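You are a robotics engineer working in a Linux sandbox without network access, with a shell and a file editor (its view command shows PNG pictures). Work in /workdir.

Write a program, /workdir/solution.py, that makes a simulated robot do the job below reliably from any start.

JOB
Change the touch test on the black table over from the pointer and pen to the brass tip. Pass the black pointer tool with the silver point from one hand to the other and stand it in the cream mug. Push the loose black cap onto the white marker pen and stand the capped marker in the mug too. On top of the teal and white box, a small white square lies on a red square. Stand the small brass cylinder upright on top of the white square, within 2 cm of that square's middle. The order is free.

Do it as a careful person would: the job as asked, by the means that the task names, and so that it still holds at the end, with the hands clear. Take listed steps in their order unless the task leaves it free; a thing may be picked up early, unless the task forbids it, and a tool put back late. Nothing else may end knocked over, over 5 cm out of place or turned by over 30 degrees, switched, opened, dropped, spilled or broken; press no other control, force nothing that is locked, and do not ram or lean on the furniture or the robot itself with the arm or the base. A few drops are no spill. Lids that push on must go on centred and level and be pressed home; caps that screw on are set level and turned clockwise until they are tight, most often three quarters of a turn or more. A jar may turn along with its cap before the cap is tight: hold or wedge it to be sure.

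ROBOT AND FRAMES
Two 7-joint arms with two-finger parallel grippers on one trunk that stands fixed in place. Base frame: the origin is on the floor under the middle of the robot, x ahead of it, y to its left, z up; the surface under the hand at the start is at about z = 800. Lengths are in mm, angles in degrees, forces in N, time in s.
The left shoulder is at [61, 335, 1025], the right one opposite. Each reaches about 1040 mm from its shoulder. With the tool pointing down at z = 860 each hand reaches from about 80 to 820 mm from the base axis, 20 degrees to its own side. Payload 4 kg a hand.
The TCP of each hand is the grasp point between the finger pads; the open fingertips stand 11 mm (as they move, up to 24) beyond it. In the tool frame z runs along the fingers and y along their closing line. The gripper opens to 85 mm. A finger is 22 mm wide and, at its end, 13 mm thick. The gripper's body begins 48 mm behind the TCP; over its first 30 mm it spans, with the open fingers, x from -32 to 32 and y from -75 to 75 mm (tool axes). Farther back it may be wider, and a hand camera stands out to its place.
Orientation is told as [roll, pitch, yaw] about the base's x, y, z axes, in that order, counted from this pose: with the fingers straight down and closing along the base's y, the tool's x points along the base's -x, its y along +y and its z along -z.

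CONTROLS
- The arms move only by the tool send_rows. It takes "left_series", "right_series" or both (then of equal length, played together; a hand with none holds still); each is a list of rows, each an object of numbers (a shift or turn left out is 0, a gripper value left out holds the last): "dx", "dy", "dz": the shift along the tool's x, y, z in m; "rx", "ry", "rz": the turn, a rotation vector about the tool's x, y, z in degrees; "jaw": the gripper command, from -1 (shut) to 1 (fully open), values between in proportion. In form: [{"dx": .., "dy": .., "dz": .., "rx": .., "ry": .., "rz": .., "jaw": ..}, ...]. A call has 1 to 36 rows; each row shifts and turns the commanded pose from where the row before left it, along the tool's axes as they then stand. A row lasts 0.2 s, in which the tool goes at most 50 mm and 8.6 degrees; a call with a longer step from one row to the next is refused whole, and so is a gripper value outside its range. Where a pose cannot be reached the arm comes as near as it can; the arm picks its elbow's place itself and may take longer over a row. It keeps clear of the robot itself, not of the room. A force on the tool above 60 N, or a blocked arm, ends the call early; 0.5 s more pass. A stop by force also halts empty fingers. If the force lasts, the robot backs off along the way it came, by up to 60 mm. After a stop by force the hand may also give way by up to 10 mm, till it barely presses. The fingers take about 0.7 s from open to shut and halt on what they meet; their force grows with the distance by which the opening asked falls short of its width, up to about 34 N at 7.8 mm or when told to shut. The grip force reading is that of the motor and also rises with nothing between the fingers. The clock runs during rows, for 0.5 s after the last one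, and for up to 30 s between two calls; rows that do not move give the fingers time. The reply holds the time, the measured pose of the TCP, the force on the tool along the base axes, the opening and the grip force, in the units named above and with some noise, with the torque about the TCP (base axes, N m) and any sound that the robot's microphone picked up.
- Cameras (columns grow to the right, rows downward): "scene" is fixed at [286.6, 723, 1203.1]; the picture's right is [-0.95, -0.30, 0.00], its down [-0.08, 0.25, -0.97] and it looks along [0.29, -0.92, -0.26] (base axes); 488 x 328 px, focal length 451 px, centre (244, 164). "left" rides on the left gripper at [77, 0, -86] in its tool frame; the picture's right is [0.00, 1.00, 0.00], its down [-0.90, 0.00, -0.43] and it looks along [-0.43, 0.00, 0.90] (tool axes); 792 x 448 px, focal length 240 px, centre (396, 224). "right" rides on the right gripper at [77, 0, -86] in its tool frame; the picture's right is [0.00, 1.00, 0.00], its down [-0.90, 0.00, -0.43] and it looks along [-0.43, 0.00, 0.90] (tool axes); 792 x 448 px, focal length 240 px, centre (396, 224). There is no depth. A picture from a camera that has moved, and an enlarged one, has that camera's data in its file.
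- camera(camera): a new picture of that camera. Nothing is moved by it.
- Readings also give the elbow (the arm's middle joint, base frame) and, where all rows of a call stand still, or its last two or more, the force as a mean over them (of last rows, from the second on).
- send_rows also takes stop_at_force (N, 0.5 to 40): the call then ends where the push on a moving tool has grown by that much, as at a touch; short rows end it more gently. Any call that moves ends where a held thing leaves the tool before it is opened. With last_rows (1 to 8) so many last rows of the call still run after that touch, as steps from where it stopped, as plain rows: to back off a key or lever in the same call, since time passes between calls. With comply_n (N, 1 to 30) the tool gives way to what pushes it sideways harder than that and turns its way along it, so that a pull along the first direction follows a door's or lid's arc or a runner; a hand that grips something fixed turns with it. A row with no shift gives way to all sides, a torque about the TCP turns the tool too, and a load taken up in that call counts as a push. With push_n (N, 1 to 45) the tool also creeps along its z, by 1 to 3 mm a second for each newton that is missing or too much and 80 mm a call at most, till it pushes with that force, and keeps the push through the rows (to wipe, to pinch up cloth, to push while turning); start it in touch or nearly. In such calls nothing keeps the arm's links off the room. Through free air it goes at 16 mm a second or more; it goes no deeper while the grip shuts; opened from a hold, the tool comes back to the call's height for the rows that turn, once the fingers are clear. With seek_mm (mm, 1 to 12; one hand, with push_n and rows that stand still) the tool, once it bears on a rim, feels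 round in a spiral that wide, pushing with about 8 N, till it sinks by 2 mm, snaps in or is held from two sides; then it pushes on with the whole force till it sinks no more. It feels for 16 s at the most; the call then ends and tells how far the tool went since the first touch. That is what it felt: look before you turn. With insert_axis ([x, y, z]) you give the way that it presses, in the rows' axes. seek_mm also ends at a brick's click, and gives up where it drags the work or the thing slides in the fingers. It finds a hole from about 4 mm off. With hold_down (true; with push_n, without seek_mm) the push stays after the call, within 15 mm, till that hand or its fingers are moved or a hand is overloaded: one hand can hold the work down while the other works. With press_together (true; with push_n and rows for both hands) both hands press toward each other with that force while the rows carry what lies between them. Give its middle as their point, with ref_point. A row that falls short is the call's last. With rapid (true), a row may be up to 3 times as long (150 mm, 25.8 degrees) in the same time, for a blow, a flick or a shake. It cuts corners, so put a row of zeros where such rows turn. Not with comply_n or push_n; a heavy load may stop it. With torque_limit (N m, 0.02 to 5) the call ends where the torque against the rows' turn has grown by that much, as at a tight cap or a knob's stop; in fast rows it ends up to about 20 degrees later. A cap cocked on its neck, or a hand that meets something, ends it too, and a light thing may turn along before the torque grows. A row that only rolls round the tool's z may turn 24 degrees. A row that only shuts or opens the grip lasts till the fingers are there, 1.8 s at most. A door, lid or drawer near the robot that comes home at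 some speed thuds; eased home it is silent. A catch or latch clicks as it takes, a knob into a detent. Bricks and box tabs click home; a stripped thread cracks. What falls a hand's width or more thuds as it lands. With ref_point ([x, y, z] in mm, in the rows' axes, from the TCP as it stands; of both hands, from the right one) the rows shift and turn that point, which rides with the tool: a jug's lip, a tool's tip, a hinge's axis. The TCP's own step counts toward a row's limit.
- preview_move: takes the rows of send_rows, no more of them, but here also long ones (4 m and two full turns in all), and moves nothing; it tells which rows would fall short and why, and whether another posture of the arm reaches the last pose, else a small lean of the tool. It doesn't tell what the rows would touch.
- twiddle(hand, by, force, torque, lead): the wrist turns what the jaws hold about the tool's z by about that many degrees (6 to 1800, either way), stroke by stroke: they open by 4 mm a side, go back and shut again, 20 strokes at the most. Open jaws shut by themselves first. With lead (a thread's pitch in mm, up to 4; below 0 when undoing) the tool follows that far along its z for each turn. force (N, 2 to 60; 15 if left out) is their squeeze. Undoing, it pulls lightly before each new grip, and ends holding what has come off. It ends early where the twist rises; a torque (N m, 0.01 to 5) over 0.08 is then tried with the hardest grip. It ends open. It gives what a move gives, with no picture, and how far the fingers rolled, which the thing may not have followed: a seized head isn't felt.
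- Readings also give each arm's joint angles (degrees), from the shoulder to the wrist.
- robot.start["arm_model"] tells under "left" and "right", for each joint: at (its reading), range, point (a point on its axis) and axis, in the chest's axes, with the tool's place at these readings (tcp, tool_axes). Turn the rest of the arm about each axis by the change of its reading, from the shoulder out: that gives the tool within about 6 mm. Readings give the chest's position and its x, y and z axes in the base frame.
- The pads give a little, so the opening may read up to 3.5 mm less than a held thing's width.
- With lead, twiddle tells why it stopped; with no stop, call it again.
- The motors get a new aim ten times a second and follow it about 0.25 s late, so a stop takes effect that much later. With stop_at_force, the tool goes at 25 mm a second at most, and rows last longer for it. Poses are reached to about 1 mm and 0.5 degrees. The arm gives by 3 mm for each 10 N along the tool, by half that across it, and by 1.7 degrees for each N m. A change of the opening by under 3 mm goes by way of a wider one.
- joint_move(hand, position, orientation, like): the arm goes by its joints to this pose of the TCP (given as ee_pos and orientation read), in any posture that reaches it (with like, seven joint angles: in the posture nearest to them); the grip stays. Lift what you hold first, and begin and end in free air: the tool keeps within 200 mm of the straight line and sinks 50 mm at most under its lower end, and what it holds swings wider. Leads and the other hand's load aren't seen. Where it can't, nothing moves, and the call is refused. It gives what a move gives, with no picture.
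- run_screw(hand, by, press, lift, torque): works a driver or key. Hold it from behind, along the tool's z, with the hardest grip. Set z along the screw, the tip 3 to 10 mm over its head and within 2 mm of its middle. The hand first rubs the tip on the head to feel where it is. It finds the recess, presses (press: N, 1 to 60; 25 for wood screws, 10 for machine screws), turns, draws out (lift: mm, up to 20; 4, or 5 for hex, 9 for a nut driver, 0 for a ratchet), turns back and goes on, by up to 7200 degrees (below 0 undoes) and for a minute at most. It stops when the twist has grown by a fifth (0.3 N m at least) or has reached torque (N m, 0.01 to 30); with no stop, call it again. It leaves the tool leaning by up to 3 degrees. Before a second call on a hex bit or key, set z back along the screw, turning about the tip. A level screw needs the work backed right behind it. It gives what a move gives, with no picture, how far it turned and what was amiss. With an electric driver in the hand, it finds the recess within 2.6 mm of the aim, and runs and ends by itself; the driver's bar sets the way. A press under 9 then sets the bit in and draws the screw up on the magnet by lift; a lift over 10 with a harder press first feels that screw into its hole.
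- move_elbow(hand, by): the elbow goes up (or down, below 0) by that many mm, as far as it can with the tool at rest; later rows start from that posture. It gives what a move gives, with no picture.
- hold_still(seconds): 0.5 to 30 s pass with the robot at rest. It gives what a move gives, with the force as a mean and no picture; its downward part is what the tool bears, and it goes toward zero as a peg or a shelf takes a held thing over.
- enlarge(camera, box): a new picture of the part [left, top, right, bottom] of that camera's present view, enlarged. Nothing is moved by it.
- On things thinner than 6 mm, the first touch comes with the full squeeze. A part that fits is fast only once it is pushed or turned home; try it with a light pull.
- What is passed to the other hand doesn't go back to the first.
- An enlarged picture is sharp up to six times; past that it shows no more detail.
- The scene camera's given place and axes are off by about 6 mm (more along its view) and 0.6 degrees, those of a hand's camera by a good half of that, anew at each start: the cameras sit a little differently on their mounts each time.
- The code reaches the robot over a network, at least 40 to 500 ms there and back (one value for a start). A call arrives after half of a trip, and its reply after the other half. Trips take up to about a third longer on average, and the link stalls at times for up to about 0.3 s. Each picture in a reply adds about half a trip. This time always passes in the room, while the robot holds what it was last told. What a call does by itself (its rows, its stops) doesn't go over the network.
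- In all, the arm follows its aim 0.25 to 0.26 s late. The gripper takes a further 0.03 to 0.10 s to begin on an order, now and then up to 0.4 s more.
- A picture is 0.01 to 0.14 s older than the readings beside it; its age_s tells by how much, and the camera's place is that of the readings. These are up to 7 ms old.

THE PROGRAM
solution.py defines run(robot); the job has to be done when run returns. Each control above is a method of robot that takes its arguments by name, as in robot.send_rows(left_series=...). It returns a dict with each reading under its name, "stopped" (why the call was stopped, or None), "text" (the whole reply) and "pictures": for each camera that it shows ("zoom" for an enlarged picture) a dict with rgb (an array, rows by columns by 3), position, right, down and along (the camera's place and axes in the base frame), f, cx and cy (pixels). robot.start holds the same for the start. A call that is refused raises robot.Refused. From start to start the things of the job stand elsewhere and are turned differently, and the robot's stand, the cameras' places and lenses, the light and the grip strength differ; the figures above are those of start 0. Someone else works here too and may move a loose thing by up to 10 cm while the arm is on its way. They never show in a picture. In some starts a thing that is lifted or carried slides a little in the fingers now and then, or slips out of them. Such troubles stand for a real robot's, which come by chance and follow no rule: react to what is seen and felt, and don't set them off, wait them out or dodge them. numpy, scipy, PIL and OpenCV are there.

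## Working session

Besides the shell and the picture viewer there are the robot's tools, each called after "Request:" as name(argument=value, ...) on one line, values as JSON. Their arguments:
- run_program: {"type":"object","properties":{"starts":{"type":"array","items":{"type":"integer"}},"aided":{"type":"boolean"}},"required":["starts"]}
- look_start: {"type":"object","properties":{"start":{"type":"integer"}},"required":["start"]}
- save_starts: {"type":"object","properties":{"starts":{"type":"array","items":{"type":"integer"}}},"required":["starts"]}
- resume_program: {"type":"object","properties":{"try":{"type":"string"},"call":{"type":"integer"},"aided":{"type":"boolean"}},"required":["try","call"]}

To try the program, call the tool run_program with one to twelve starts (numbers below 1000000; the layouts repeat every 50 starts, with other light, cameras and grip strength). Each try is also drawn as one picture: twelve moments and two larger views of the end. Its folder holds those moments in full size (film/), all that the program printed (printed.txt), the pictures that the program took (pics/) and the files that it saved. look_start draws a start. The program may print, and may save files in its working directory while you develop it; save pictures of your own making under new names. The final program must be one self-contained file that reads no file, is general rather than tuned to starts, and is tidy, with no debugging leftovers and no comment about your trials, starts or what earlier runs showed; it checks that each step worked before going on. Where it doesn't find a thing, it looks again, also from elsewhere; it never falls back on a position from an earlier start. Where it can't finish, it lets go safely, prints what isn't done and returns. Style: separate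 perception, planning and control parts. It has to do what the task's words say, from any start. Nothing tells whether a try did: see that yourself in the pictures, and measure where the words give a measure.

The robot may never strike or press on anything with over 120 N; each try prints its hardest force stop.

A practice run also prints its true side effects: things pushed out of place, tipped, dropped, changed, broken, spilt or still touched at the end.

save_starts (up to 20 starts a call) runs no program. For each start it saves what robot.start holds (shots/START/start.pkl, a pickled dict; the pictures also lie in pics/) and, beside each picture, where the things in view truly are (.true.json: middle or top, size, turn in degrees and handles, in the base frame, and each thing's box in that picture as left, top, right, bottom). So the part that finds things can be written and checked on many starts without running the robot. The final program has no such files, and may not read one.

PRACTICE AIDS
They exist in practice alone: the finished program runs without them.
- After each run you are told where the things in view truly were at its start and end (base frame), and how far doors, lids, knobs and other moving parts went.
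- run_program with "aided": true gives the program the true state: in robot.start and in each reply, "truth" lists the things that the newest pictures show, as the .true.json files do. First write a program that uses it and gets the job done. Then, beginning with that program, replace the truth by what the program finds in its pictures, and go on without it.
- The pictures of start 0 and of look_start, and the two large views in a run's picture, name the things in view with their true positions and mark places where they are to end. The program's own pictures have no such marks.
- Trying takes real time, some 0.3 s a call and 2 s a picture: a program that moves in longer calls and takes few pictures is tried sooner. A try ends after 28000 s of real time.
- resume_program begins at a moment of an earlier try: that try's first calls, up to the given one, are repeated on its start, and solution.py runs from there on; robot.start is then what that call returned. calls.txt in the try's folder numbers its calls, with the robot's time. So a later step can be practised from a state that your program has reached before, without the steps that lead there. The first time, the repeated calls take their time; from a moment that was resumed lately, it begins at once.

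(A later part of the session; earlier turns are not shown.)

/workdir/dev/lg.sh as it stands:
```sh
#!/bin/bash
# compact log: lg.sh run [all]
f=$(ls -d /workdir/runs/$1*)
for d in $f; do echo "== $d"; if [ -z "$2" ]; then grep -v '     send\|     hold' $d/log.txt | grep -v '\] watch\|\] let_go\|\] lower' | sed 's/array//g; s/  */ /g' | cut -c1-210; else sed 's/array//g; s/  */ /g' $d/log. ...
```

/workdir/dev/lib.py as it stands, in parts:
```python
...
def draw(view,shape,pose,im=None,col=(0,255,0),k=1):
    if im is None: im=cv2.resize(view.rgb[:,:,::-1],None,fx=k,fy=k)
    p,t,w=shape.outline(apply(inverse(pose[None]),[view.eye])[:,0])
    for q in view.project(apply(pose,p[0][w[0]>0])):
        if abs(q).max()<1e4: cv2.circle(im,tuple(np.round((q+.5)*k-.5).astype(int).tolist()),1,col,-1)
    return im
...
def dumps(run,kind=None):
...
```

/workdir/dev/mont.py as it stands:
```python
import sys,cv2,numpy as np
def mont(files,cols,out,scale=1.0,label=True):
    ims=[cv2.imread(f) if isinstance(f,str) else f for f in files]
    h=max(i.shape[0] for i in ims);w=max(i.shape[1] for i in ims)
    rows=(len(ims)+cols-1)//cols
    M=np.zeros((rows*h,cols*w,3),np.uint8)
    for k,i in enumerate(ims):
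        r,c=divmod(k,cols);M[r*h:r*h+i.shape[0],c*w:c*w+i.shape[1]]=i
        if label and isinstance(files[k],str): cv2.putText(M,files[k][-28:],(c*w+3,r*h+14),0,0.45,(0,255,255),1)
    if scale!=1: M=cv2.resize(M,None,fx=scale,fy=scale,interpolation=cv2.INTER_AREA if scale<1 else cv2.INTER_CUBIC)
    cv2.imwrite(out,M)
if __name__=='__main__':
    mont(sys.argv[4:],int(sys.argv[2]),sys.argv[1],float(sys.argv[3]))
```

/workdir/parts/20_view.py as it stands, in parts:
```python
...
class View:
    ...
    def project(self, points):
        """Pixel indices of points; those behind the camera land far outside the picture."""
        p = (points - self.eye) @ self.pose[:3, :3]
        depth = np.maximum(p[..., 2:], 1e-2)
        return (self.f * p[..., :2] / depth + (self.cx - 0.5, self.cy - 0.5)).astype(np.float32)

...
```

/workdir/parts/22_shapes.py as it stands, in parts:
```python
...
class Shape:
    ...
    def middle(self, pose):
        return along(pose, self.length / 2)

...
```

```bash
cd /workdir && dev/lg.sh 016_start3 all | awk '/^\[10[89] /,/^\[165 /' | cut -c1-150 | sed 's/ q \[.*//; s/tilt.*tw [-0-9]*//' 
```

```text
[108 177s c45] held marker right 2 0.47 o[-47. -0. 15.5] ax89.4 -> o[-47. -0. 16.5] ax90.0 | mid [430.1 71.2 904.8] tilt 65.8 ([430.0, 71.0, 904.0], 8
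[109 182s c45] send 5 l[510. 133. 955.]  w 18.3 40.6 F [0.0, 0.3, -0.1]
[110 183s c45] send 2 l[509. 135. 955.]  w 18.3 40.8 F [-0.4, -0.8, -0.3]
[111 184s c45] send 4 l[509. 135. 955.]  w 18.3 41.0 F [1.2, 0.0, 0.2]
[112 186s c45] send 9 9.0 l[493. 125. 945.]  w 18.3 40.8 F [-0.2, 0.4, -0.3]
[113 188s c45] send 4 l[493. 124. 945.]  w 18.3 40.2 F [1.2, 1.6, 1.8]
[114 189s c45] send 4 l[492. 124. 945.]  w 18.3 41.0 F [3.2, 3.6, 1.4]
[115 191s c45] send 4 l[491. 123. 944.]  w 18.3 40.2 F [3.6, 3.6, 2.2]
[116 192s c45] send 4 l[491. 123. 944.]  w 18.3 41.0 F [4.5, 3.7, 2.7]
[117 194s c45] send 4 l[490. 123. 944.]  w 18.3 40.6 F [4.7, 4.8, 4.5]
[118 195s c45] send 4 l[489. 122. 943.]  w 18.3 40.3 F [6.1, 6.3, 3.8]
[119 197s c45] send 4 l[488. 122. 943.]  w 18.3 40.9 F [6.7, 5.6, 4.5]
[120 198s c45] send 4 l[481. 116. 940.]  w 18.3 40.4 F [-0.7, 2.5, 0.6]
[121 200s c45] send 4 l[480. 116. 939.]  w 18.3 41.4 F [-0.5, 2.8, 0.6]
[122 201s c45] send 4 l[479. 115. 938.]  w 18.3 40.8 F [-0.1, 3.8, 1.3]
[123 203s c45] send 4 l[478. 114. 938.]  w 18.3 41.1 F [-0.7, 3.3, 2.1]
[124 204s c45] send 4 l[477. 114. 937.]  w 18.3 40.7 F [2.1, 4.7, 1.6]
[125 206s c45] send 4 l[476. 113. 936.]  w 18.3 40.2 F [2.2, 5.9, 1.7]
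[126 207s c45] send 4 l[476. 113. 936.]  w 18.3 40.6 F [2.5, 5.8, 2.0]
[127 209s c45] send 4 l[475. 113. 936.]  w 18.3 40.7 F [3.1, 6.8, 2.4]
[128 210s c45] send 4 l[474. 112. 935.]  w 18.3 40.8 F [4.8, 9.7, 4.3]
[129 212s c45] send 4 l[473. 111. 935.]  w 18.3 41.1 F [3.9, 9.2, 4.2]
[130 213s c45] send 4 l[472. 110. 934.]  w 18.3 40.3 F [4.6, 10.6, 4.3]
[131 215s c45] send 4 l[471. 110. 933.]  w 18.3 40.5 F [5.9, 11.5, 6.0]
[132 216s c45] send 4 l[470. 110. 932.]  w 18.3 40.6 F [7.6, 12.5, 5.5]
[133 218s c45] send 4 l[472. 111. 934.]  w 18.3 41.3 F [5.9, 10.5, 4.7]
[134 219s c45] send 4 l[473. 112. 935.]  w 18.3 40.4 F [3.9, 8.4, 3.3]
[135 221s c45] send 4 l[475. 112. 936.]  w 18.3 40.6 F [1.9, 7.7, 2.9]
[136 222s c45] send 4 l[476. 112. 936.]  w 18.3 40.3 F [1.0, 6.3, 1.8]
[137 224s c45] send 4 l[476. 113. 937.]  w 18.3 40.8 F [0.5, 4.4, 1.2]
[138 225s c45] send 4 l[477. 114. 938.]  w 18.3 40.2 F [-0.6, 4.5, 1.7]
[139 227s c45] send 4 l[478. 114. 938.]  w 18.3 39.9 F [-0.3, 3.4, -0.1]
[140 228s c45] send 4 l[479. 115. 939.]  w 18.3 40.9 F [-1.9, 2.1, 0.3]
[141 230s c45] send 4 l[480. 115. 940.]  w 18.3 40.3 F [-1.3, 2.0, -0.2]
[142 231s c45] send 4 l[481. 116. 940.]  w 18.3 40.9 F [-2.9, 1.8, 0.2]
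[143 233s c45] send 4 l[482. 117. 940.]  w 18.3 40.7 F [-2.4, 1.4, -0.4]
[144 234s c45] send 4 l[484. 118. 942.]  w 18.3 40.8 F [-1.3, 1.9, 0.0]
[145 236s c45] send 4 l[487. 120. 942.]  w 18.3 40.5 F [-2.4, 2.1, 0.4]
[146 237s c45] send 4 l[488. 122. 943.]  w 18.3 40.5 F [-1.3, 1.2, 0.7]
[147 238s c45] send 4 l[508. 135. 954.]  w 18.3 41.2 F [-0.5, 0.3, -0.4]
[147 238s c45] TROUBLE in press_cap the cap did not go on
[147 238s c45] stow_marker 
[147 238s c45] press_cap right
[147 238s c45] aim_cap right
[149 242s c45] send 11 l[465. 300. 950.]  w 18.3 40.5 F [0.2, 0.6, 0.4]
[152 244s c46] send 2 r[416. 47. 907.]  w 16.5 41.3 F [0.0, 0.5, -0.6]
[154 247s c46] send 11 l[487. 150. 976.]  w 18.3 41.5 F [0.8, 0.5, 1.4]
[158 247s c46] held cap left 2 0.35 o[ 5.9 -0.7 0.7] ax-44.0 -> o[ 5.9 -0.5 1.2] ax-44.0 | mid [477.2 138.9 965.6] tilt 114.4 ([478.0, 136.0, 965.0], 
[160 247s c47] held marker right 2 0.52 o[-47. -0. 16.5] ax90.0 -> o[-47. 0.5 17.4] ax90.6 | mid [426.5 68.3 901.7] tilt 66.0 ([427.0, 68.0, 902.0], 8
[161 252s c47] send 5 l[506. 132. 951.]  w 18.3 40.8 F [0.3, 0.5, -0.2]
[162 253s c47] send 4 l[506. 132. 951.]  w 18.3 41.2 F [-1.0, 0.0, 0.5]
[163 255s c47] send 9 9.0 l[490. 121. 943.]  w 18.3 40.7 F [0.6, 2.3, 0.0]
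[164 257s c47] send 3 l[505. 131. 951.]  w 18.3 40.8 F [-0.3, 0.0, 0.3]
[164 257s c47] TROUBLE in press_cap the cap did not go on
[164 257s c47] stow_marker 
[164 257s c47] press_cap right
[164 257s c47] aim_cap right
[166 261s c48] send 12 l[465. 299. 950.]  w 18.3 40.8 F [0.1, 1.1, -0.1]
[169 263s c48] send 2 r[412. 44. 904.]  w 16.5 40.5 F [0.1, 0.5, -0.2]
[171 266s c48] send 11 l[487. 148. 977.]  w 18.3 41.4 F [0.4, 0.4, -0.2]
[175 266s c49] held cap left 2 0.37 o[ 5.9 -0.5 1.2] ax-44.0 -> o[ 6.4 -1.7 -0.3] ax-44.0 | mid [477.6 138.4 966.4] tilt 113.7 ([478.0, 135.0, 967.0],
[177 266s c49] held marker right 2 0.44 o[-47. 0.5 17.4] ax90.6 -> o[-47. 0.5 17.4] ax90.6 | mid [422.8 65.7 898.6] tilt 66.8 ([423.0, 65.0, 899.0], 9
[178 270s c49] send 6 l[479. 143. 967.]  w 18.3 41.0 F [0.1, 0.2, -0.8]
[182 270s c50] held cap left 2 0.40 o[ 6.4 -1.7 -0.3] ax-44.0 -> o[ 6.4 -1.2 -0.3] ax-44.0 | mid [469.4 132.5 957.6] tilt 112.7 ([470.0, 129.0, 958.0]
[184 270s c50] held marker right 2 0.48 o[-47. 0.5 17.4] ax90.6 -> o[-47. 0.5 17.4] ax90.6 | mid [422.7 65.7 898.5] tilt 66.8 ([423.0, 65.0, 899.0], 9
[185 275s c50] send 5 l[502. 128. 947.]  w 18.3 41.1 F [-0.1, -0.1, 0.1]
[186 276s c50] send 2 l[500. 129. 946.]  w 18.3 41.0 F [0.4, 1.1, 0.7]
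[187 278s c50] send 4 l[500. 129. 946.]  w 18.3 40.8 F [0.2, -1.0, 0.6]
[188 280s c50] send 9 9.0 l[475. 110. 932.]  w 18.3 40.8 F [-0.5, 2.4, 1.7]
[189 282s c50] send 4 l[474. 110. 932.]  w 18.3 40.8 F [-0.4, 3.8, 1.2]
[190 283s c50] send 4 l[473. 110. 931.]  w 18.3 40.4 F [0.8, 4.4, 1.5]
[191 284s c50] send 4 l[473. 109. 930.]  w 18.3 40.9 F [1.0, 5.2, 1.8]
[192 286s c50] send 4 l[471. 109. 930.]  w 18.3 40.5 F [2.7, 6.3, 2.2]
[193 288s c50] send 4 l[471. 108. 929.]  w 18.3 40.5 F [2.6, 6.9, 3.5]
[194 289s c50] send 4 l[470. 108. 929.]  w 18.3 40.3 F [4.0, 7.8, 4.5]
[195 290s c50] send 4 l[468. 107. 928.]  w 18.3 40.1 F [4.8, 8.0, 4.5]
[196 292s c50] send 4 l[468. 107. 927.]  w 18.3 41.0 F [4.4, 10.0, 5.6]
[197 293s c50] send 4 l[468. 106. 927.]  w 18.3 41.4 F [4.9, 11.0, 6.5]
[198 295s c50] send 4 l[466. 106. 926.]  w 18.3 41.0 F [6.8, 11.7, 6.1]
[199 296s c50] send 4 l[466. 105. 926.]  w 18.3 41.3 F [7.2, 12.3, 6.5]
[200 298s c50] send 4 l[465. 105. 925.]  w 18.3 40.7 F [8.1, 14.1, 7.4]
[201 299s c50] send 4 l[465. 105. 925.]  w 18.3 40.7 F [9.3, 13.2, 8.5]
[202 301s c50] send 4 l[464. 105. 924.]  w 18.3 40.8 F [11.0, 14.6, 8.6]
[203 302s c50] send 4 l[463. 104. 924.]  w 18.3 40.9 F [10.9, 14.8, 8.5]
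[204 304s c50] send 4 l[463. 103. 923.]  w 18.3 40.7 F [12.1, 18.3, 9.3]
[205 305s c50] send 4 l[462. 103. 923.]  w 18.3 41.1 F [13.0, 18.1, 10.6]
[206 307s c50] send 4 l[461. 102. 922.]  w 18.3 40.9 F [14.5, 19.5, 10.0]
[207 308s c50] send 4 l[461. 102. 922.]  w 18.3 41.2 F [14.3, 20.0, 10.1]
[208 310s c50] send 4 l[460. 102. 921.]  w 18.3 40.9 F [15.4, 20.7, 12.0]
[209 311s c50] send 4 l[463. 104. 924.]  w 18.3 40.9 F [10.7, 16.5, 8.1]
[210 313s c50] send 4 l[465. 105. 926.]  w 18.3 40.6 F [8.4, 12.4, 5.7]
[211 314s c50] send 4 l[467. 106. 928.]  w 18.3 40.3 F [5.5, 10.8, 4.3]
[212 316s c50] send 4 l[469. 107. 928.]  w 18.3 40.5 F [3.1, 7.7, 3.3]
[213 317s c50] send 4 l[470. 107. 930.]  w 18.3 40.3 F [3.1, 7.5, 1.9]
[214 319s c50] send 4 l[471. 108. 930.]  w 18.3 41.2 F [1.3, 6.1, 3.8]
[215 320s c50] send 4 l[471. 109. 930.]  w 18.3 40.8 F [1.5, 5.2, 2.0]
[216 322s c50] send 4 l[472. 109. 931.]  w 18.3 40.5 F [0.0, 4.2, 2.0]
[217 323s c50] send 4 l[473. 109. 931.]  w 18.3 40.9 F [-1.0, 2.5, 0.9]
[218 325s c50] send 4 l[474. 110. 932.]  w 18.3 41.4 F [-1.6, 1.9, 0.8]
[219 326s c50] send 4 l[474. 111. 932.]  w 18.3 40.6 F [-2.1, 2.7, 0.4]
[220 328s c50] send 4 l[476. 111. 932.]  w 18.3 40.9 F [-2.3, 2.0, 0.9]
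[221 329s c50] send 4 l[477. 112. 933.]  w 18.3 40.8 F [-2.5, 0.7, 1.0]
[222 331s c50] send 4 l[479. 114. 933.]  w 18.3 40.8 F [-2.7, 0.3, 1.4]
[223 332s c50] send 4 l[501. 129. 944.]  w 18.3 41.1 F [0.2, -1.0, 0.3]
[223 332s c50] TROUBLE in press_cap the cap did not go on
[223 332s c50] lay_down left left
[223 332s c51] plan 1.9 l[675. -0. 837.]  34.2 
[225 337s c52] send 13 r[ 463. -305. 948.]  w 16.5 40.6 F [0.3, 0.2, -0.2]
[227 341s c52] send 14 l[679. 1. 870.]  w 18.3 41.1 F [0.0, 0.0, -0.3]
[227 341s c52] lower 
[228 342s c52] send 2 l[675. -0. 873.]  w 18.3 40.9 F [-0.1, -0.9, 0.3]
[229 346s c52] send 20 3.0 l[673. -1. 839.]  w 18.3 41.1 F [0.7, 0.3, 0.5]
[229 346s c52] let_go 
[230 347s c52] send 2 l[673. -1. 839.]  w 33.9 0.1 F [-0.1, 0.9, 0.2]
[231 349s c52] send 5 l[651. 6. 895.]  w 33.9 0.1 F [-0.1, 0.2, -0.4]
[233 349s c54] recognise cap True 0.46 (([684.1, -4.5, 821. ]), 0, -1) ([680.0, -5.0, 821.0], 28.0, 0)
[233 349s c54] lay_down right right
[233 349s c55] plan 0.8 r[ 485. -309. 825.]  33.0 
[235 354s c55] send 5 r[ 481. -316. 857.]  w 16.5 41.0 F [0.5, 0.2, -0.3]
[235 354s c55] lower 
[236 356s c55] send 2 r[ 486. -309. 861.]  w 16.5 40.3 F [1.3, -0.3, -0.4]
[237 359s c55] send 20 3.0 r[ 485. -307. 825.]  w 16.5 40.8 F [-0.3, -0.2, 1.0]
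[237 359s c55] let_go 
[238 360s c55] send 2 r[ 485. -307. 825.]  w 33.3 0.1 F [0.1, 0.1, -0.1]
[239 362s c55] send 5 r[ 484. -306. 885.]  w 33.3 0.0 F [0.3, 0.5, 1.4]
[240 362s c56] recognise marker True 0.58 (([ 499.5, -298.5, 808.5]), 29, 0) ([500.0, -299.0, 808.0], -61.0, 90)
[240 362s c56] set_brass 
[240 362s c56] pick brass cylinder
[242 365s c57] send 4 r[ 464. -300. 950.]  w 33.3 0.0 F [-0.8, -0.4, 0.4]
[242 365s c57] plan 0.2 l[499. -70. 834.]  52.0 o[ 9.6 -0. 0.2] ax-40.0
[244 368s c57] send 6 l[477. -56. 902.]  w 52.1 0.1 F [0.5, 0.5, 1.0]
[246 368s c57] recognise brass cylinder True 0.52 (([505.5, -72.8, 820. ]), 0, -1) ([505.0, -74.0, 820.0], 128.0, 0)
[247 370s c57] send 3 l[485. -59. 877.]  w 52.1 0.0 F [0.6, -0.3, 0.9]
[248 371s c57] send 2 l[487. -62. 877.]  w 52.1 0.1 F [0.3, -0.4, -1.3]
[249 374s c57] send 11 5.0 l[499. -69. 833.]  w 52.1 0.0 F [0.3, -1.0, 0.2]
[250 376s c57] send 2 l[499. -69. 833.]  w 24.9 41.0 F [-0.2, 0.1, 0.6]
[251 377s c57] send 5 l[487. -64. 881.]  w 24.9 41.5 F [-0.2, -0.7, -1.8]
[251 377s c58] bring_over left white square
[251 377s c58] plan 2.1 l[634. 246. 931.]  41.0 
[253 382s c58] send 18 l[636. 245. 966.]  w 24.9 41.4 F [0.3, -0.5, -1.9]
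[253 382s c58] watch right
[255 388s c59] send 20 r[ 606. 135. 1019.]  w 85.1 0.1 F [0.2, 0.5, 0.1]
[259 388s c59] held brass cylinder left 2 0.51 o[ 9.6 -0. 0.2] ax-40.0 -> o[10.9 -0.2 -0.9] ax-44.9 | mid [641.6 242.2 953.9] tilt 174.6 ([642.0, 240.
[261 388s c59] recognise white square True 0.33 (([640.2, 242. , 897. ]), 0, 1) ([640.0, 240.0, 894.0], 0.0, 0)
[261 388s c59] plan 1.7 l[633. 244. 929.]  41.0 
[263 393s c60] send 6 l[636. 241. 963.]  w 24.9 40.6 F [-0.5, 0.1, -1.6]
[263 393s c60] lower 
[264 394s c60] send 2 l[634. 245. 964.]  w 24.9 40.9 F [0.5, -0.8, -1.1]
[265 397s c60] send 20 3.0 l[633. 244. 934.]  w 24.9 40.9 F [-0.6, -0.2, 0.4]
[265 397s c60] let_go 
[266 398s c60] send 2 l[633. 244. 934.]  w 41.3 0.0 F [-0.5, 0.2, 0.0]
[267 400s c60] send 5 l[611. 254. 988.]  w 41.3 0.0 F [-0.8, -1.1, 0.5]
[267 400s c60] check_square 
[269 405s c60] send 20 r[ 466. -302. 948.]  w 85.1 0.1 F [-0.1, -0.3, 0.0]
[269 405s c60] watch left
[271 408s c60] send 5 l[ 572. 295. 1015.]  w 85.0 0.1 F [0.0, -0.3, 0.2]
[273 408s c61] recognise brass cylinder True 0.44 (([642.2, 240.8, 917. ]), 0, -1) ([641.0, 240.0, 917.0], 133.0, 0)
[273 408s c61] recognise white square True 0.52 (([640.2, 241.2, 897. ]), 0, 1) ([640.0, 240.0, 894.0], 0.0, 0)
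[273 408s c61] stow_marker 
[275 410s c61] send 4 l[464. 300. 950.]  w 85.0 0.0 F [0.7, -0.5, 0.4]
[275 410s c61] watch right
[277 414s c62] send 12 r[628. -28. 936.]  w 85.1 0.0 F [-0.1, 0.5, -0.6]
[279 414s c64] recognise cap True 0.57 (([681.6, -4.2, 821. ]), 0, -1) ([680.0, -5.0, 821.0], 28.0, 0)
[279 414s c64] pick cap
[281 421s c65] send 12 r[ 465. -300. 946.]  w 85.1 0.1 F [0.7, 0.3, 0.2]
[281 421s c65] plan 0.3 l[676. -1. 842.]  44.0 o[5.7 0. 3.7] ax-35.0
[283 425s c65] send 11 l[659. 11. 908.]  w 44.5 0.1 F [0.4, -0.2, 0.4]
[285 425s c68] recognise cap True 0.49 (([681.5, -3.4, 821. ]), -90, -1) ([680.0, -5.0, 821.0], 28.0, 0)
[286 429s c68] send 3 l[665. 8. 885.]  w 44.5 0.0 F [-0.5, 0.0, -1.0]
[287 430s c68] send 2 l[664. 7. 885.]  w 44.5 0.1 F [-0.1, 0.3, 0.0]
[288 433s c68] send 12 5.0 l[676. -0. 840.]  w 44.5 0.1 F [-0.2, -0.2, 0.1]
[289 434s c68] send 2 l[675. -0. 842.]  w 44.5 0.0 F [-0.9, 0.2, 0.3]
[290 436s c68] send 2 l[675. -0. 842.]  w 19.8 41.1 F [0.1, 0.0, 0.4]
[291 438s c68] send 5 l[662. 4. 890.]  w 19.5 40.9 F [-1.0, 0.1, -0.7]
[291 438s c68] pick marker
[293 443s c68] send 19 l[464. 300. 952.]  w 19.5 41.1 F [-0.3, 0.5, 0.1]
[293 443s c68] plan 0.5 r[ 494. -302. 826.]  44.0 o[-58. -0. 17.5] ax90.0
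[295 444s c68] send 3 r[ 494. -303. 894.]  w 44.1 0.0 F [-0.5, 0.8, -0.2]
[297 444s c69] recognise marker True 0.51 (([ 500. , -298.7, 808.5]), 29, 0) ([500.0, -299.0, 808.0], -61.0, 90)
[298 447s c69] send 3 r[ 495. -302. 870.]  w 44.1 0.0 F [-0.3, 0.7, 0.4]
[299 448s c69] send 2 r[ 494. -303. 871.]  w 44.1 0.0 F [-0.3, -0.7, 0.6]
[300 451s c69] send 12 5.0 r[ 495. -302. 825.]  w 44.1 0.1 F [-0.2, 0.4, 0.5]
[301 453s c69] send 2 r[ 495. -302. 825.]  w 16.2 41.1 F [-0.4, -0.1, -0.8]
[303 455s c69] send 5 r[ 495. -303. 877.]  w 16.2 40.4 F [-0.2, -0.6, -0.3]
[303 455s c69] press_cap right
[303 455s c69] aim_cap right
[306 459s c70] send 12 r[420. -2. 913.]  w 16.2 41.0 F [-0.2, -0.5, -0.1]
[308 462s c70] send 11 l[479. 95. 971.]  w 18.3 41.1 F [-0.1, 0.5, -0.2]
[312 462s c71] held cap left 2 0.41 o[5.7 0. 3.7] ax-35.0 -> o[6.1 0.2 2.9] ax-36.6 | mid [468. 81.9 959.6] tilt 113.9 ([467.0, 81.0, 960.0], 7.0, 66)
[314 462s c71] held marker right 2 0.47 o[-59. -0. 17.5] ax90.0 -> o[-59. -0.5 18.5] ax90.0 | mid [421.4 13.8 902.9] tilt 65.9 ([421.0, 13.0, 903.0], 
[315 467s c71] send 5 l[501. 79. 954.]  w 18.3 40.5 F [-0.2, 0.3, 0.5]
[316 468s c71] send 4 l[501. 79. 954.]  w 18.3 40.7 F [-0.5, 0.9, -0.6]
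[317 471s c71] send 10 9.0 l[475. 60. 940.]  w 18.3 40.7 F [-0.7, 0.4, 0.8]
[318 472s c71] send 4 l[473. 60. 940.]  w 18.3 40.5 F [1.3, 2.0, -0.6]
[319 474s c71] send 4 l[472. 59. 939.]  w 18.3 41.4 F [1.7, 3.5, 0.7]
[320 475s c71] send 4 l[472. 58. 938.]  w 18.3 40.8 F [2.7, 4.1, 1.3]
[321 477s c71] send 4 l[471. 58. 938.]  w 18.3 40.9 F [3.6, 5.9, 1.3]
[322 478s c71] send 4 l[470. 58. 938.]  w 18.3 40.6 F [4.6, 4.8, 1.5]
[323 480s c71] send 4 l[470. 57. 937.]  w 18.3 40.8 F [5.4, 6.5, 1.8]
[324 481s c71] send 4 l[469. 56. 936.]  w 18.3 40.7 F [5.0, 7.4, 3.8]
[325 483s c71] send 4 l[470. 57. 937.]  w 18.3 41.0 F [3.7, 6.5, 1.1]
[326 485s c71] send 4 l[470. 58. 937.]  w 18.3 40.6 F [2.4, 5.3, 1.8]
[327 486s c71] send 4 l[471. 58. 938.]  w 18.3 41.2 F [2.2, 3.6, 1.2]
[328 488s c71] send 4 l[472. 58. 938.]  w 18.3 40.7 F [1.5, 4.2, 1.0]
[329 489s c71] send 4 l[473. 58. 939.]  w 18.3 40.8 F [0.7, 3.3, -0.4]
[330 491s c71] send 4 l[473. 59. 939.]  w 18.3 40.8 F [-1.9, 0.4, -1.8]
[331 492s c71] send 4 l[474. 60. 940.]  w 18.3 40.4 F [-3.6, 0.3, -2.6]
[332 494s c71] send 4 l[473. 59. 939.]  w 18.3 40.9 F [-2.1, 1.2, -1.5]
[332 494s c71] hand_on right
[333 495s c71] send 2 r[419. -2. 913.]  w 36.2 0.1 F [0.1, -0.5, 0.3]
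[334 497s c71] send 6 r[427. -52. 964.]  w 36.2 0.2 F [0.0, 0.0, 0.3]
[334 497s c72] bring_over left mug
[334 497s c72] plan 2.9 l[ 655. -190. 949.]  34.0 
[335 501s c73] send 10 10.0 r[430. -66. 997.]  w 36.2 0.0 F [-0.2, -0.2, -0.2]
[337 505s c73] send 14 r[ 349. -472. 1080.]  w 36.2 0.1 F [-0.2, 0.6, -0.1]
[339 513s c73] send 34 l[ 652. -192. 1069.]  w 18.3 40.5 F [-0.1, 0.5, -1.0]
[339 513s c73] watch right
[341 517s c74] send 13 r[ 564. -356. 1079.]  w 85.2 0.1 F [-0.3, 0.4, -0.6]
[345 517s c74] held capped marker left 2 0.58 o[-78.7 -1.8 116.8] ax143.4 -> o[-76.4 -4.5 120.9] ax144.9 | mid [ 661.1 -194.4 990.9] tilt 1.5 ([660.0,
[347 517s c74] recognise mug True 0.45 (([ 642. , -204. , 847.5]), 0, -1) ([643.0, -187.0, 847.0], 88.0, 0)
[347 517s c75] plan 2.1 l[ 654. -191. 951.]  34.0 
[349 522s c75] send 7 l[ 654. -192. 1073.]  w 18.3 40.3 F [-0.5, 1.1, -0.3]
[349 522s c75] lower 
[350 523s c75] send 2 l[ 654. -190. 1074.]  w 18.3 40.3 F [1.0, 0.3, -0.3]
[351 524s c75] send 2 l[ 655. -191. 1072.]  w 18.3 40.8 F [0.6, 0.1, 0.7]
[352 531s c75] send 36 3.0 l[ 654. -192. 950.]  w 18.3 40.2 F [-0.5, -0.7, 0.6]
[353 531s c75] recognise mug True 0.4 (([ 642.2, -204. , 847.5]), 0, -1) ([643.0, -187.0, 847.0], 88.0, 0)
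[353 531s c75] let_go 
[354 533s c75] send 2 l[ 654. -192. 950.]  w 34.3 0.1 F [-0.1, -0.3, 0.8]
[355 534s c75] send 4 l[ 637. -182. 1006.]  w 34.3 0.0 F [-0.8, 0.3, 0.1]
[355 534s c75] check_mug capped marker
[357 538s c75] send 13 l[467. 302. 950.]  w 34.3 0.0 F [0.2, 0.1, -0.5]
[357 538s c75] watch right
[359 541s c76] send 8 r[ 578. -276. 1001.]  w 85.2 0.1 F [0.5, 0.5, 0.1]
[361 541s c76] watch right
[363 545s c76] send 11 r[ 564. -196. 1018.]  w 85.2 0.0 F [0.0, -0.5, -0.3]
[365 545s c76] recognise mug True 0.43 (([ 641.8, -205.2, 847.5]), 0, -1) ([643.0, -187.0, 847.0], 88.0, 0)
[365 545s c78] in mug capped marker 0.31 [ 659.8 -199. 872.2] tilt 0.7 ([659.0, -200.0, 871.0], 49.0, 0)
[367 549s c78] send 5 r[ 466. -302. 950.]  w 85.2 0.1 F [-0.1, 0.8, 0.3]
[367 549s c78] END ['capped marker', 'pointer', 'brass cylinder']
```

```bash
cd /workdir && dev/lg.sh 016_start0 | grep -v "  plan\|second" | grep "held\|TROUBLE\|hand_on\|press_cap" | cut -c1-200; dev/lg.sh 016_start3 | grep -v "  plan\|second" | grep "held\|TROUBLE\|hand_on\|press_cap" | tail -12 | cut -c1-200
```

```text
[25 59s c24] TROUBLE in take_over_pointer the right hand did not get through: stopped in row 26 (right hand): the held thing left the tool; the commanded pose is now the measured one
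[40 81s c27] TROUBLE in pick the pointer slipped out of the fingers
[62 107s c31] held pointer right 2 0.40 o[57. 0. 14.7] ax-90.0 -> o[57.5 -0.4 15.7] ax-90.0 | mid [414.1 9.1 900.5] tilt 100.2 ([415.0, 9.0, 900.0], -139.0, 45)
[67 119s c31] hand_on right
[79 137s c34] held pointer left 2 0.36 o[9.1 0.1 4.8] ax-50.0 -> o[8.8 0.1 4.6] ax-48.8 | mid [ 687.9 -308.5 987.7] tilt 170.9 ([688.0, -308.0, 988.0], -57.0, 86)
[87 144s c35] held pointer left 2 0.39 o[8.8 0.1 4.6] ax-48.8 -> o[9.3 0.3 5.1] ax-48.8 | mid [ 683.4 -387.2 989.6] tilt 172.5 ([684.0, -386.0, 990.0], -27.0, 94)
[131 223s c46] press_cap right
[140 232s c48] held cap left 2 0.33 o[ 8.2 -0. 6.2] ax-55.0 -> o[10.5 1.5 8.9] ax-48.4 | mid [493. 69. 943.] tilt 110.2 ([490.0, 73.0, 947.0], 45.0, 76)
[142 232s c48] held marker right 2 0.27 o[-59. -0. 17.5] ax90.0 -> o[-59.4 -1.6 21.6] ax90.6 | mid [420.3 17.6 897.4] tilt 75.7 ([422.0, 16.0, 899.0], 94.0, 76)
[147 237s c49] held cap left 2 0.35 o[10.5 1.5 8.9] ax-48.4 -> o[-3.5 1.2 -7.3] ax-42.7 | mid [480.6 86.3 958.7] tilt 108.7 ([487.0, 78.0, 951.0], 56.0, 82)
[149 237s c49] held marker right 2 0.37 o[-59.4 -1.6 21.6] ax90.6 -> o[-58.3 -0.5 21.2] ax91.7 | mid [421.7 16.7 898.5] tilt 74.5 ([422.0, 16.0, 899.0], 94.0, 76)
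[154 243s c49] held cap left 2 0.28 o[-3.5 1.2 -7.3] ax-42.7 -> o[-4.3 1.2 -7.2] ax-41.9 | mid [488.6 71. 948.8] tilt 106.3 ([494.0, 63.0, 940.0], 68.0, 85)
[156 243s c50] held marker right 2 0.28 o[-58.3 -0.5 21.2] ax91.7 -> o[-58.3 -1.6 19.7] ax91.1 | mid [421.7 16.2 899.5] tilt 75.3 ([422.0, 16.0, 899.0], 94.0, 76)
[194 308s c50] TROUBLE in press_cap the cap did not go on
[194 308s c50] press_cap right
[200 316s c51] TROUBLE in aim_cap the marker slipped out of the fingers
[213 335s c54] press_cap right
[222 343s c55] held cap left 2 0.25 o[-4.3 1.2 -7.2] ax-41.9 -> o[-3.3 1.5 -8.9] ax-44.3 | mid [520.3 83.1 962. ] tilt 111.9 ([527.0, 76.0, 954.0], -15.0, 78)
[224 343s c56] held marker right 2 0.24 o[-58. -0. 17.5] ax90.0 -> o[-57.5 -0.5 16.5] ax90.0 | mid [472.6 15.8 901.7] tilt 66.3 ([472.0, 17.0, 900.0], 100.0, 66)
[263 410s c56] TROUBLE in press_cap the cap did not go on
[301 470s c65] held brass cylinder left 2 0.48 o[ 7.5 0. -1.3] ax-30.0 -> o[ 8.2 -0.2 -1.5] ax-32.5 | mid [688.8 188.5 953.5] tilt 177.5 ([689.0, 188.0, 953.0], 112.0, 0)
[346 541s c75] press_cap right
[355 549s c76] held cap left 2 0.31 o[ 8.2 -0. 6.2] ax-55.0 -> o[8.8 1.8 8.9] ax-44.4 | mid [491.4 67.3 941.5] tilt 112.5 ([488.0, 72.0, 946.0], -14.0, 76)
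[357 549s c76] held marker right 2 0.25 o[-59. -0. 17.5] ax90.0 -> o[-58. -0.5 14.8] ax88.9 | mid [423. 13.5 902.6] tilt 76.7 ([423.0, 15.0, 900.0], 94.0, 76)
[362 554s c77] held cap left 2 0.30 o[8.8 1.8 8.9] ax-44.4 -> o[9.6 2.3 9.8] ax-46.8 | mid [491. 71.6 947.9] tilt 101.8 ([489.0, 77.0, 952.0], -45.0, 85)
[364 554s c77] held marker right 2 0.47 o[-58. -0.5 14.8] ax88.9 -> o[-58.5 -0.5 17.4] ax89.4 | mid [422.5 14.7 901.2] tilt 76.3 ([423.0, 15.0, 900.0], 94.0, 76)
[393 605s c77] TROUBLE in press_cap the cap did not go on
[393 605s c78] press_cap right
[404 616s c79] held cap left 2 0.32 o[9.6 2.3 9.8] ax-46.8 -> o[ 1. 0.8 14.2] ax-41.9 | mid [510.9 79.3 955.2] tilt 115.9 ([514.0, 88.0, 963.0], -8.0, 73)
[406 616s c80] held marker right 2 0.43 o[-58.5 -0.5 17.4] ax89.4 -> o[-58.5 -1. 18.4] ax90.0 | mid [471.6 15.2 900. ] tilt 65.9 ([472.0, 15.0, 900.0], 90.0, 66)
[411 621s c80] held cap left 2 0.32 o[ 1. 0.8 14.2] ax-41.9 -> o[ 2.2 -0.2 1.7] ax-46.8 | mid [518.9 91.9 967.7] tilt 109.1 ([522.0, 90.0, 966.0], -13.0, 75)
[413 621s c81] held marker right 2 0.47 o[-58.5 -1. 18.4] ax90.0 -> o[-58. -1. 17.4] ax89.4 | mid [471.9 15. 900.5] tilt 66.3 ([472.0, 15.0, 900.0], 90.0, 66)
[418 626s c81] held cap left 2 0.30 o[ 2.2 -0.2 1.7] ax-46.8 -> o[-2.9 -0.1 6.5] ax-35.4 | mid [516. 78.3 953.2] tilt 121.9 ([523.0, 66.0, 940.0], 28.0, 44)
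[420 626s c82] held marker right 2 0.31 o[-58. -1. 17.4] ax89.4 -> o[-59. -1. 18.3] ax88.9 | mid [470.9 15.5 898.8] tilt 66.9 ([472.0, 15.0, 899.0], 90.0, 66)
[425 632s c82] held cap left 2 0.27 o[-2.9 -0.1 6.5] ax-35.4 -> o[-4.3 1. 7.5] ax-36.2 | mid [515.6 83.6 956.1] tilt 113.4 ([520.0, 70.0, 943.0], 21.0, 47)
[427 632s c83] held marker right 2 0.33 o[-59. -1. 18.3] ax88.9 -> o[-59.5 -1. 19.9] ax89.4 | mid [470.6 16.1 898.2] tilt 66.3 ([472.0, 15.0, 900.0], 90.0, 66)
[458 686s c83] TROUBLE in press_cap the cap did not go on
[458 686s c83] press_cap right
[467 694s c84] held cap left 2 0.44 o[-4.3 1. 7.5] ax-36.2 -> o[-6.7 1.4 18.7] ax-10.0 | mid [495.4 91.1 936.5] tilt 119.3 ([494.0, 90.0, 936.0], 16.0, 62)
[469 694s c85] held marker right 2 0.33 o[-59.5 -1. 19.9] ax89.4 -> o[-57.8 -1. 20.6] ax91.1 | mid [471.4 14.2 897.9] tilt 66.1 ([472.0, 13.0, 898.0], 80.0, 67)
[474 700s c85] held cap left 2 0.42 o[-6.7 1.4 18.7] ax-10.0 -> o[-7.3 0.5 19.5] ax-11.6 | mid [487.8 101.2 950.7] tilt 111.2 ([487.0, 101.0, 950.0], -7.0, 67)
[476 700s c86] held marker right 2 0.45 o[-57.8 -1. 20.6] ax91.1 -> o[-58.4 -1. 18. ] ax90.0 | mid [471.2 13.1 898.9] tilt 67.1 ([472.0, 13.0, 898.0], 80.0, 67)
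[492 730s c86] hand_on right
[528 792s c93] held capped marker left 2 0.52 o[13.9 -0. 13.9] ax-60.0 -> o[13.8 -0. 13.2] ax-57.0 | mid [ 715.9 -381.2 1008.2] tilt 175.9 ([716.0, -381.0, 1008.0], -4.0, 176)
[164 257s c47] press_cap right
[175 266s c49] held cap left 2 0.37 o[ 5.9 -0.5 1.2] ax-44.0 -> o[ 6.4 -1.7 -0.3] ax-44.0 | mid [477.6 138.4 966.4] tilt 113.7 ([478.0, 135.0, 967.0], 19.0, 64)
[177 266s c49] held marker right 2 0.44 o[-47. 0.5 17.4] ax90.6 -> o[-47. 0.5 17.4] ax90.6 | mid [422.8 65.7 898.6] tilt 66.8 ([423.0, 65.0, 899.0], 90.0, 67)
[182 270s c50] held cap left 2 0.40 o[ 6.4 -1.7 -0.3] ax-44.0 -> o[ 6.4 -1.2 -0.3] ax-44.0 | mid [469.4 132.5 957.6] tilt 112.7 ([470.0, 129.0, 958.0], 19.0, 65)
[184 270s c50] held marker right 2 0.48 o[-47. 0.5 17.4] ax90.6 -> o[-47. 0.5 17.4] ax90.6 | mid [422.7 65.7 898.5] tilt 66.8 ([423.0, 65.0, 899.0], 90.0, 67)
[223 332s c50] TROUBLE in press_cap the cap did not go on
[259 388s c59] held brass cylinder left 2 0.51 o[ 9.6 -0. 0.2] ax-40.0 -> o[10.9 -0.2 -0.9] ax-44.9 | mid [641.6 242.2 953.9] tilt 174.6 ([642.0, 240.0, 953.0], 128.0, 0)
[303 455s c69] press_cap right
[312 462s c71] held cap left 2 0.41 o[5.7 0. 3.7] ax-35.0 -> o[6.1 0.2 2.9] ax-36.6 | mid [468. 81.9 959.6] tilt 113.9 ([467.0, 81.0, 960.0], 7.0, 66)
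[314 462s c71] held marker right 2 0.47 o[-59. -0. 17.5] ax90.0 -> o[-59. -0.5 18.5] ax90.0 | mid [421.4 13.8 902.9] tilt 65.9 ([421.0, 13.0, 903.0], 89.0, 66)
[332 494s c71] hand_on right
[345 517s c74] held capped marker left 2 0.58 o[-78.7 -1.8 116.8] ax143.4 -> o[-76.4 -4.5 120.9] ax144.9 | mid [ 661.1 -194.4 990.9] tilt 1.5 ([660.0, -197.0, 991.0], 49.0, 2)
```

```bash
cd /workdir/dev && cat v_held.py t_held.py
```

```text
from lib import *
ims=[]
for d in dumps(sys.argv[1],'held'):
    if len(sys.argv)>2 and str(d['n']) not in sys.argv[2:]:continue
    for v in d['views']:
        t=v.hands[d['holder']][0]
        im=draw(v,d['shape'],t@d['grip'],col=(0,0,255));draw(v,d['shape'],t@d['fit'],im)
        cv2.putText(im,f"{d['n']} {d['shape'].name} {v.hand} {d['score']:.2f}",(5,20),0,.7,(0,255,255),2);ims.append(im)
mont(ims,3 if len(ims)>4 else 2,'/workdir/dev/m1.png',.7 if len(ims)>4 else 1)
from lib import *
R={}
for run in sys.argv[1:]:
  for d in dumps(run,'held'):
    sh=d['shape'];t=d['truth'];tool=d['views'][0].hands[d['holder']][0]
    if not t: continue
    g,s=fit_held(sh,d['grip'],d['views'],d['holder'])
    def err(g):
        w=tool@g;return np.linalg.norm(along(w,64.5 if sh is CAPPED else sh.length/2)-t['centre']), abs(min(angle_between(w[:3,2],Z),angle_between(w[:3,2],-Z))-min(t['tilt'],180-t['tilt']))
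    R.setdefault(sh.name,[]).append((d['score'],s,*err(d['fit']),*err(g)))
for k,v in R.items():
    v=np.array(v);print(k,len(v),'score old/new min',v[:,:2].min(0),'med',np.median(v[:,:2],0),'err old/new mean',v[:,2:].mean(0),'max',v[:,2:].max(0))
```

```bash
cd /workdir/dev && python3 - <<'E'
from lib import *
ims=[]
for run,ns in (('016_start3',(106,)),('016_start0',(140,222,418))):
  for d in dumps(run,'held'):
    if d['n'] not in ns:continue
    for v in d['views']:
        t=v.hands[d['holder']][0]
        im=draw(v,d['shape'],t@d['fit'])
        q=v.project(np.array(d['truth']['centre'],float));cv2.circle(im,tuple(q.round().astype(int).tolist()),4,(0,0,255),-1)
        q=v.project(d['shape'].middle(t@d['fit']));cv2.circle(im,tuple(q.round().astype(int).tolist()),4,(0,255,0),-1)
        cv2.putText(im,f"{d['n']} {d['shape'].name} {v.hand} {d['score']:.2f}",(5,20),0,.7,(0,255,255),2);ims.append(im)
mont(ims,2,'/workdir/dev/m1.png',.85)
E
```

```text
(no output)
```

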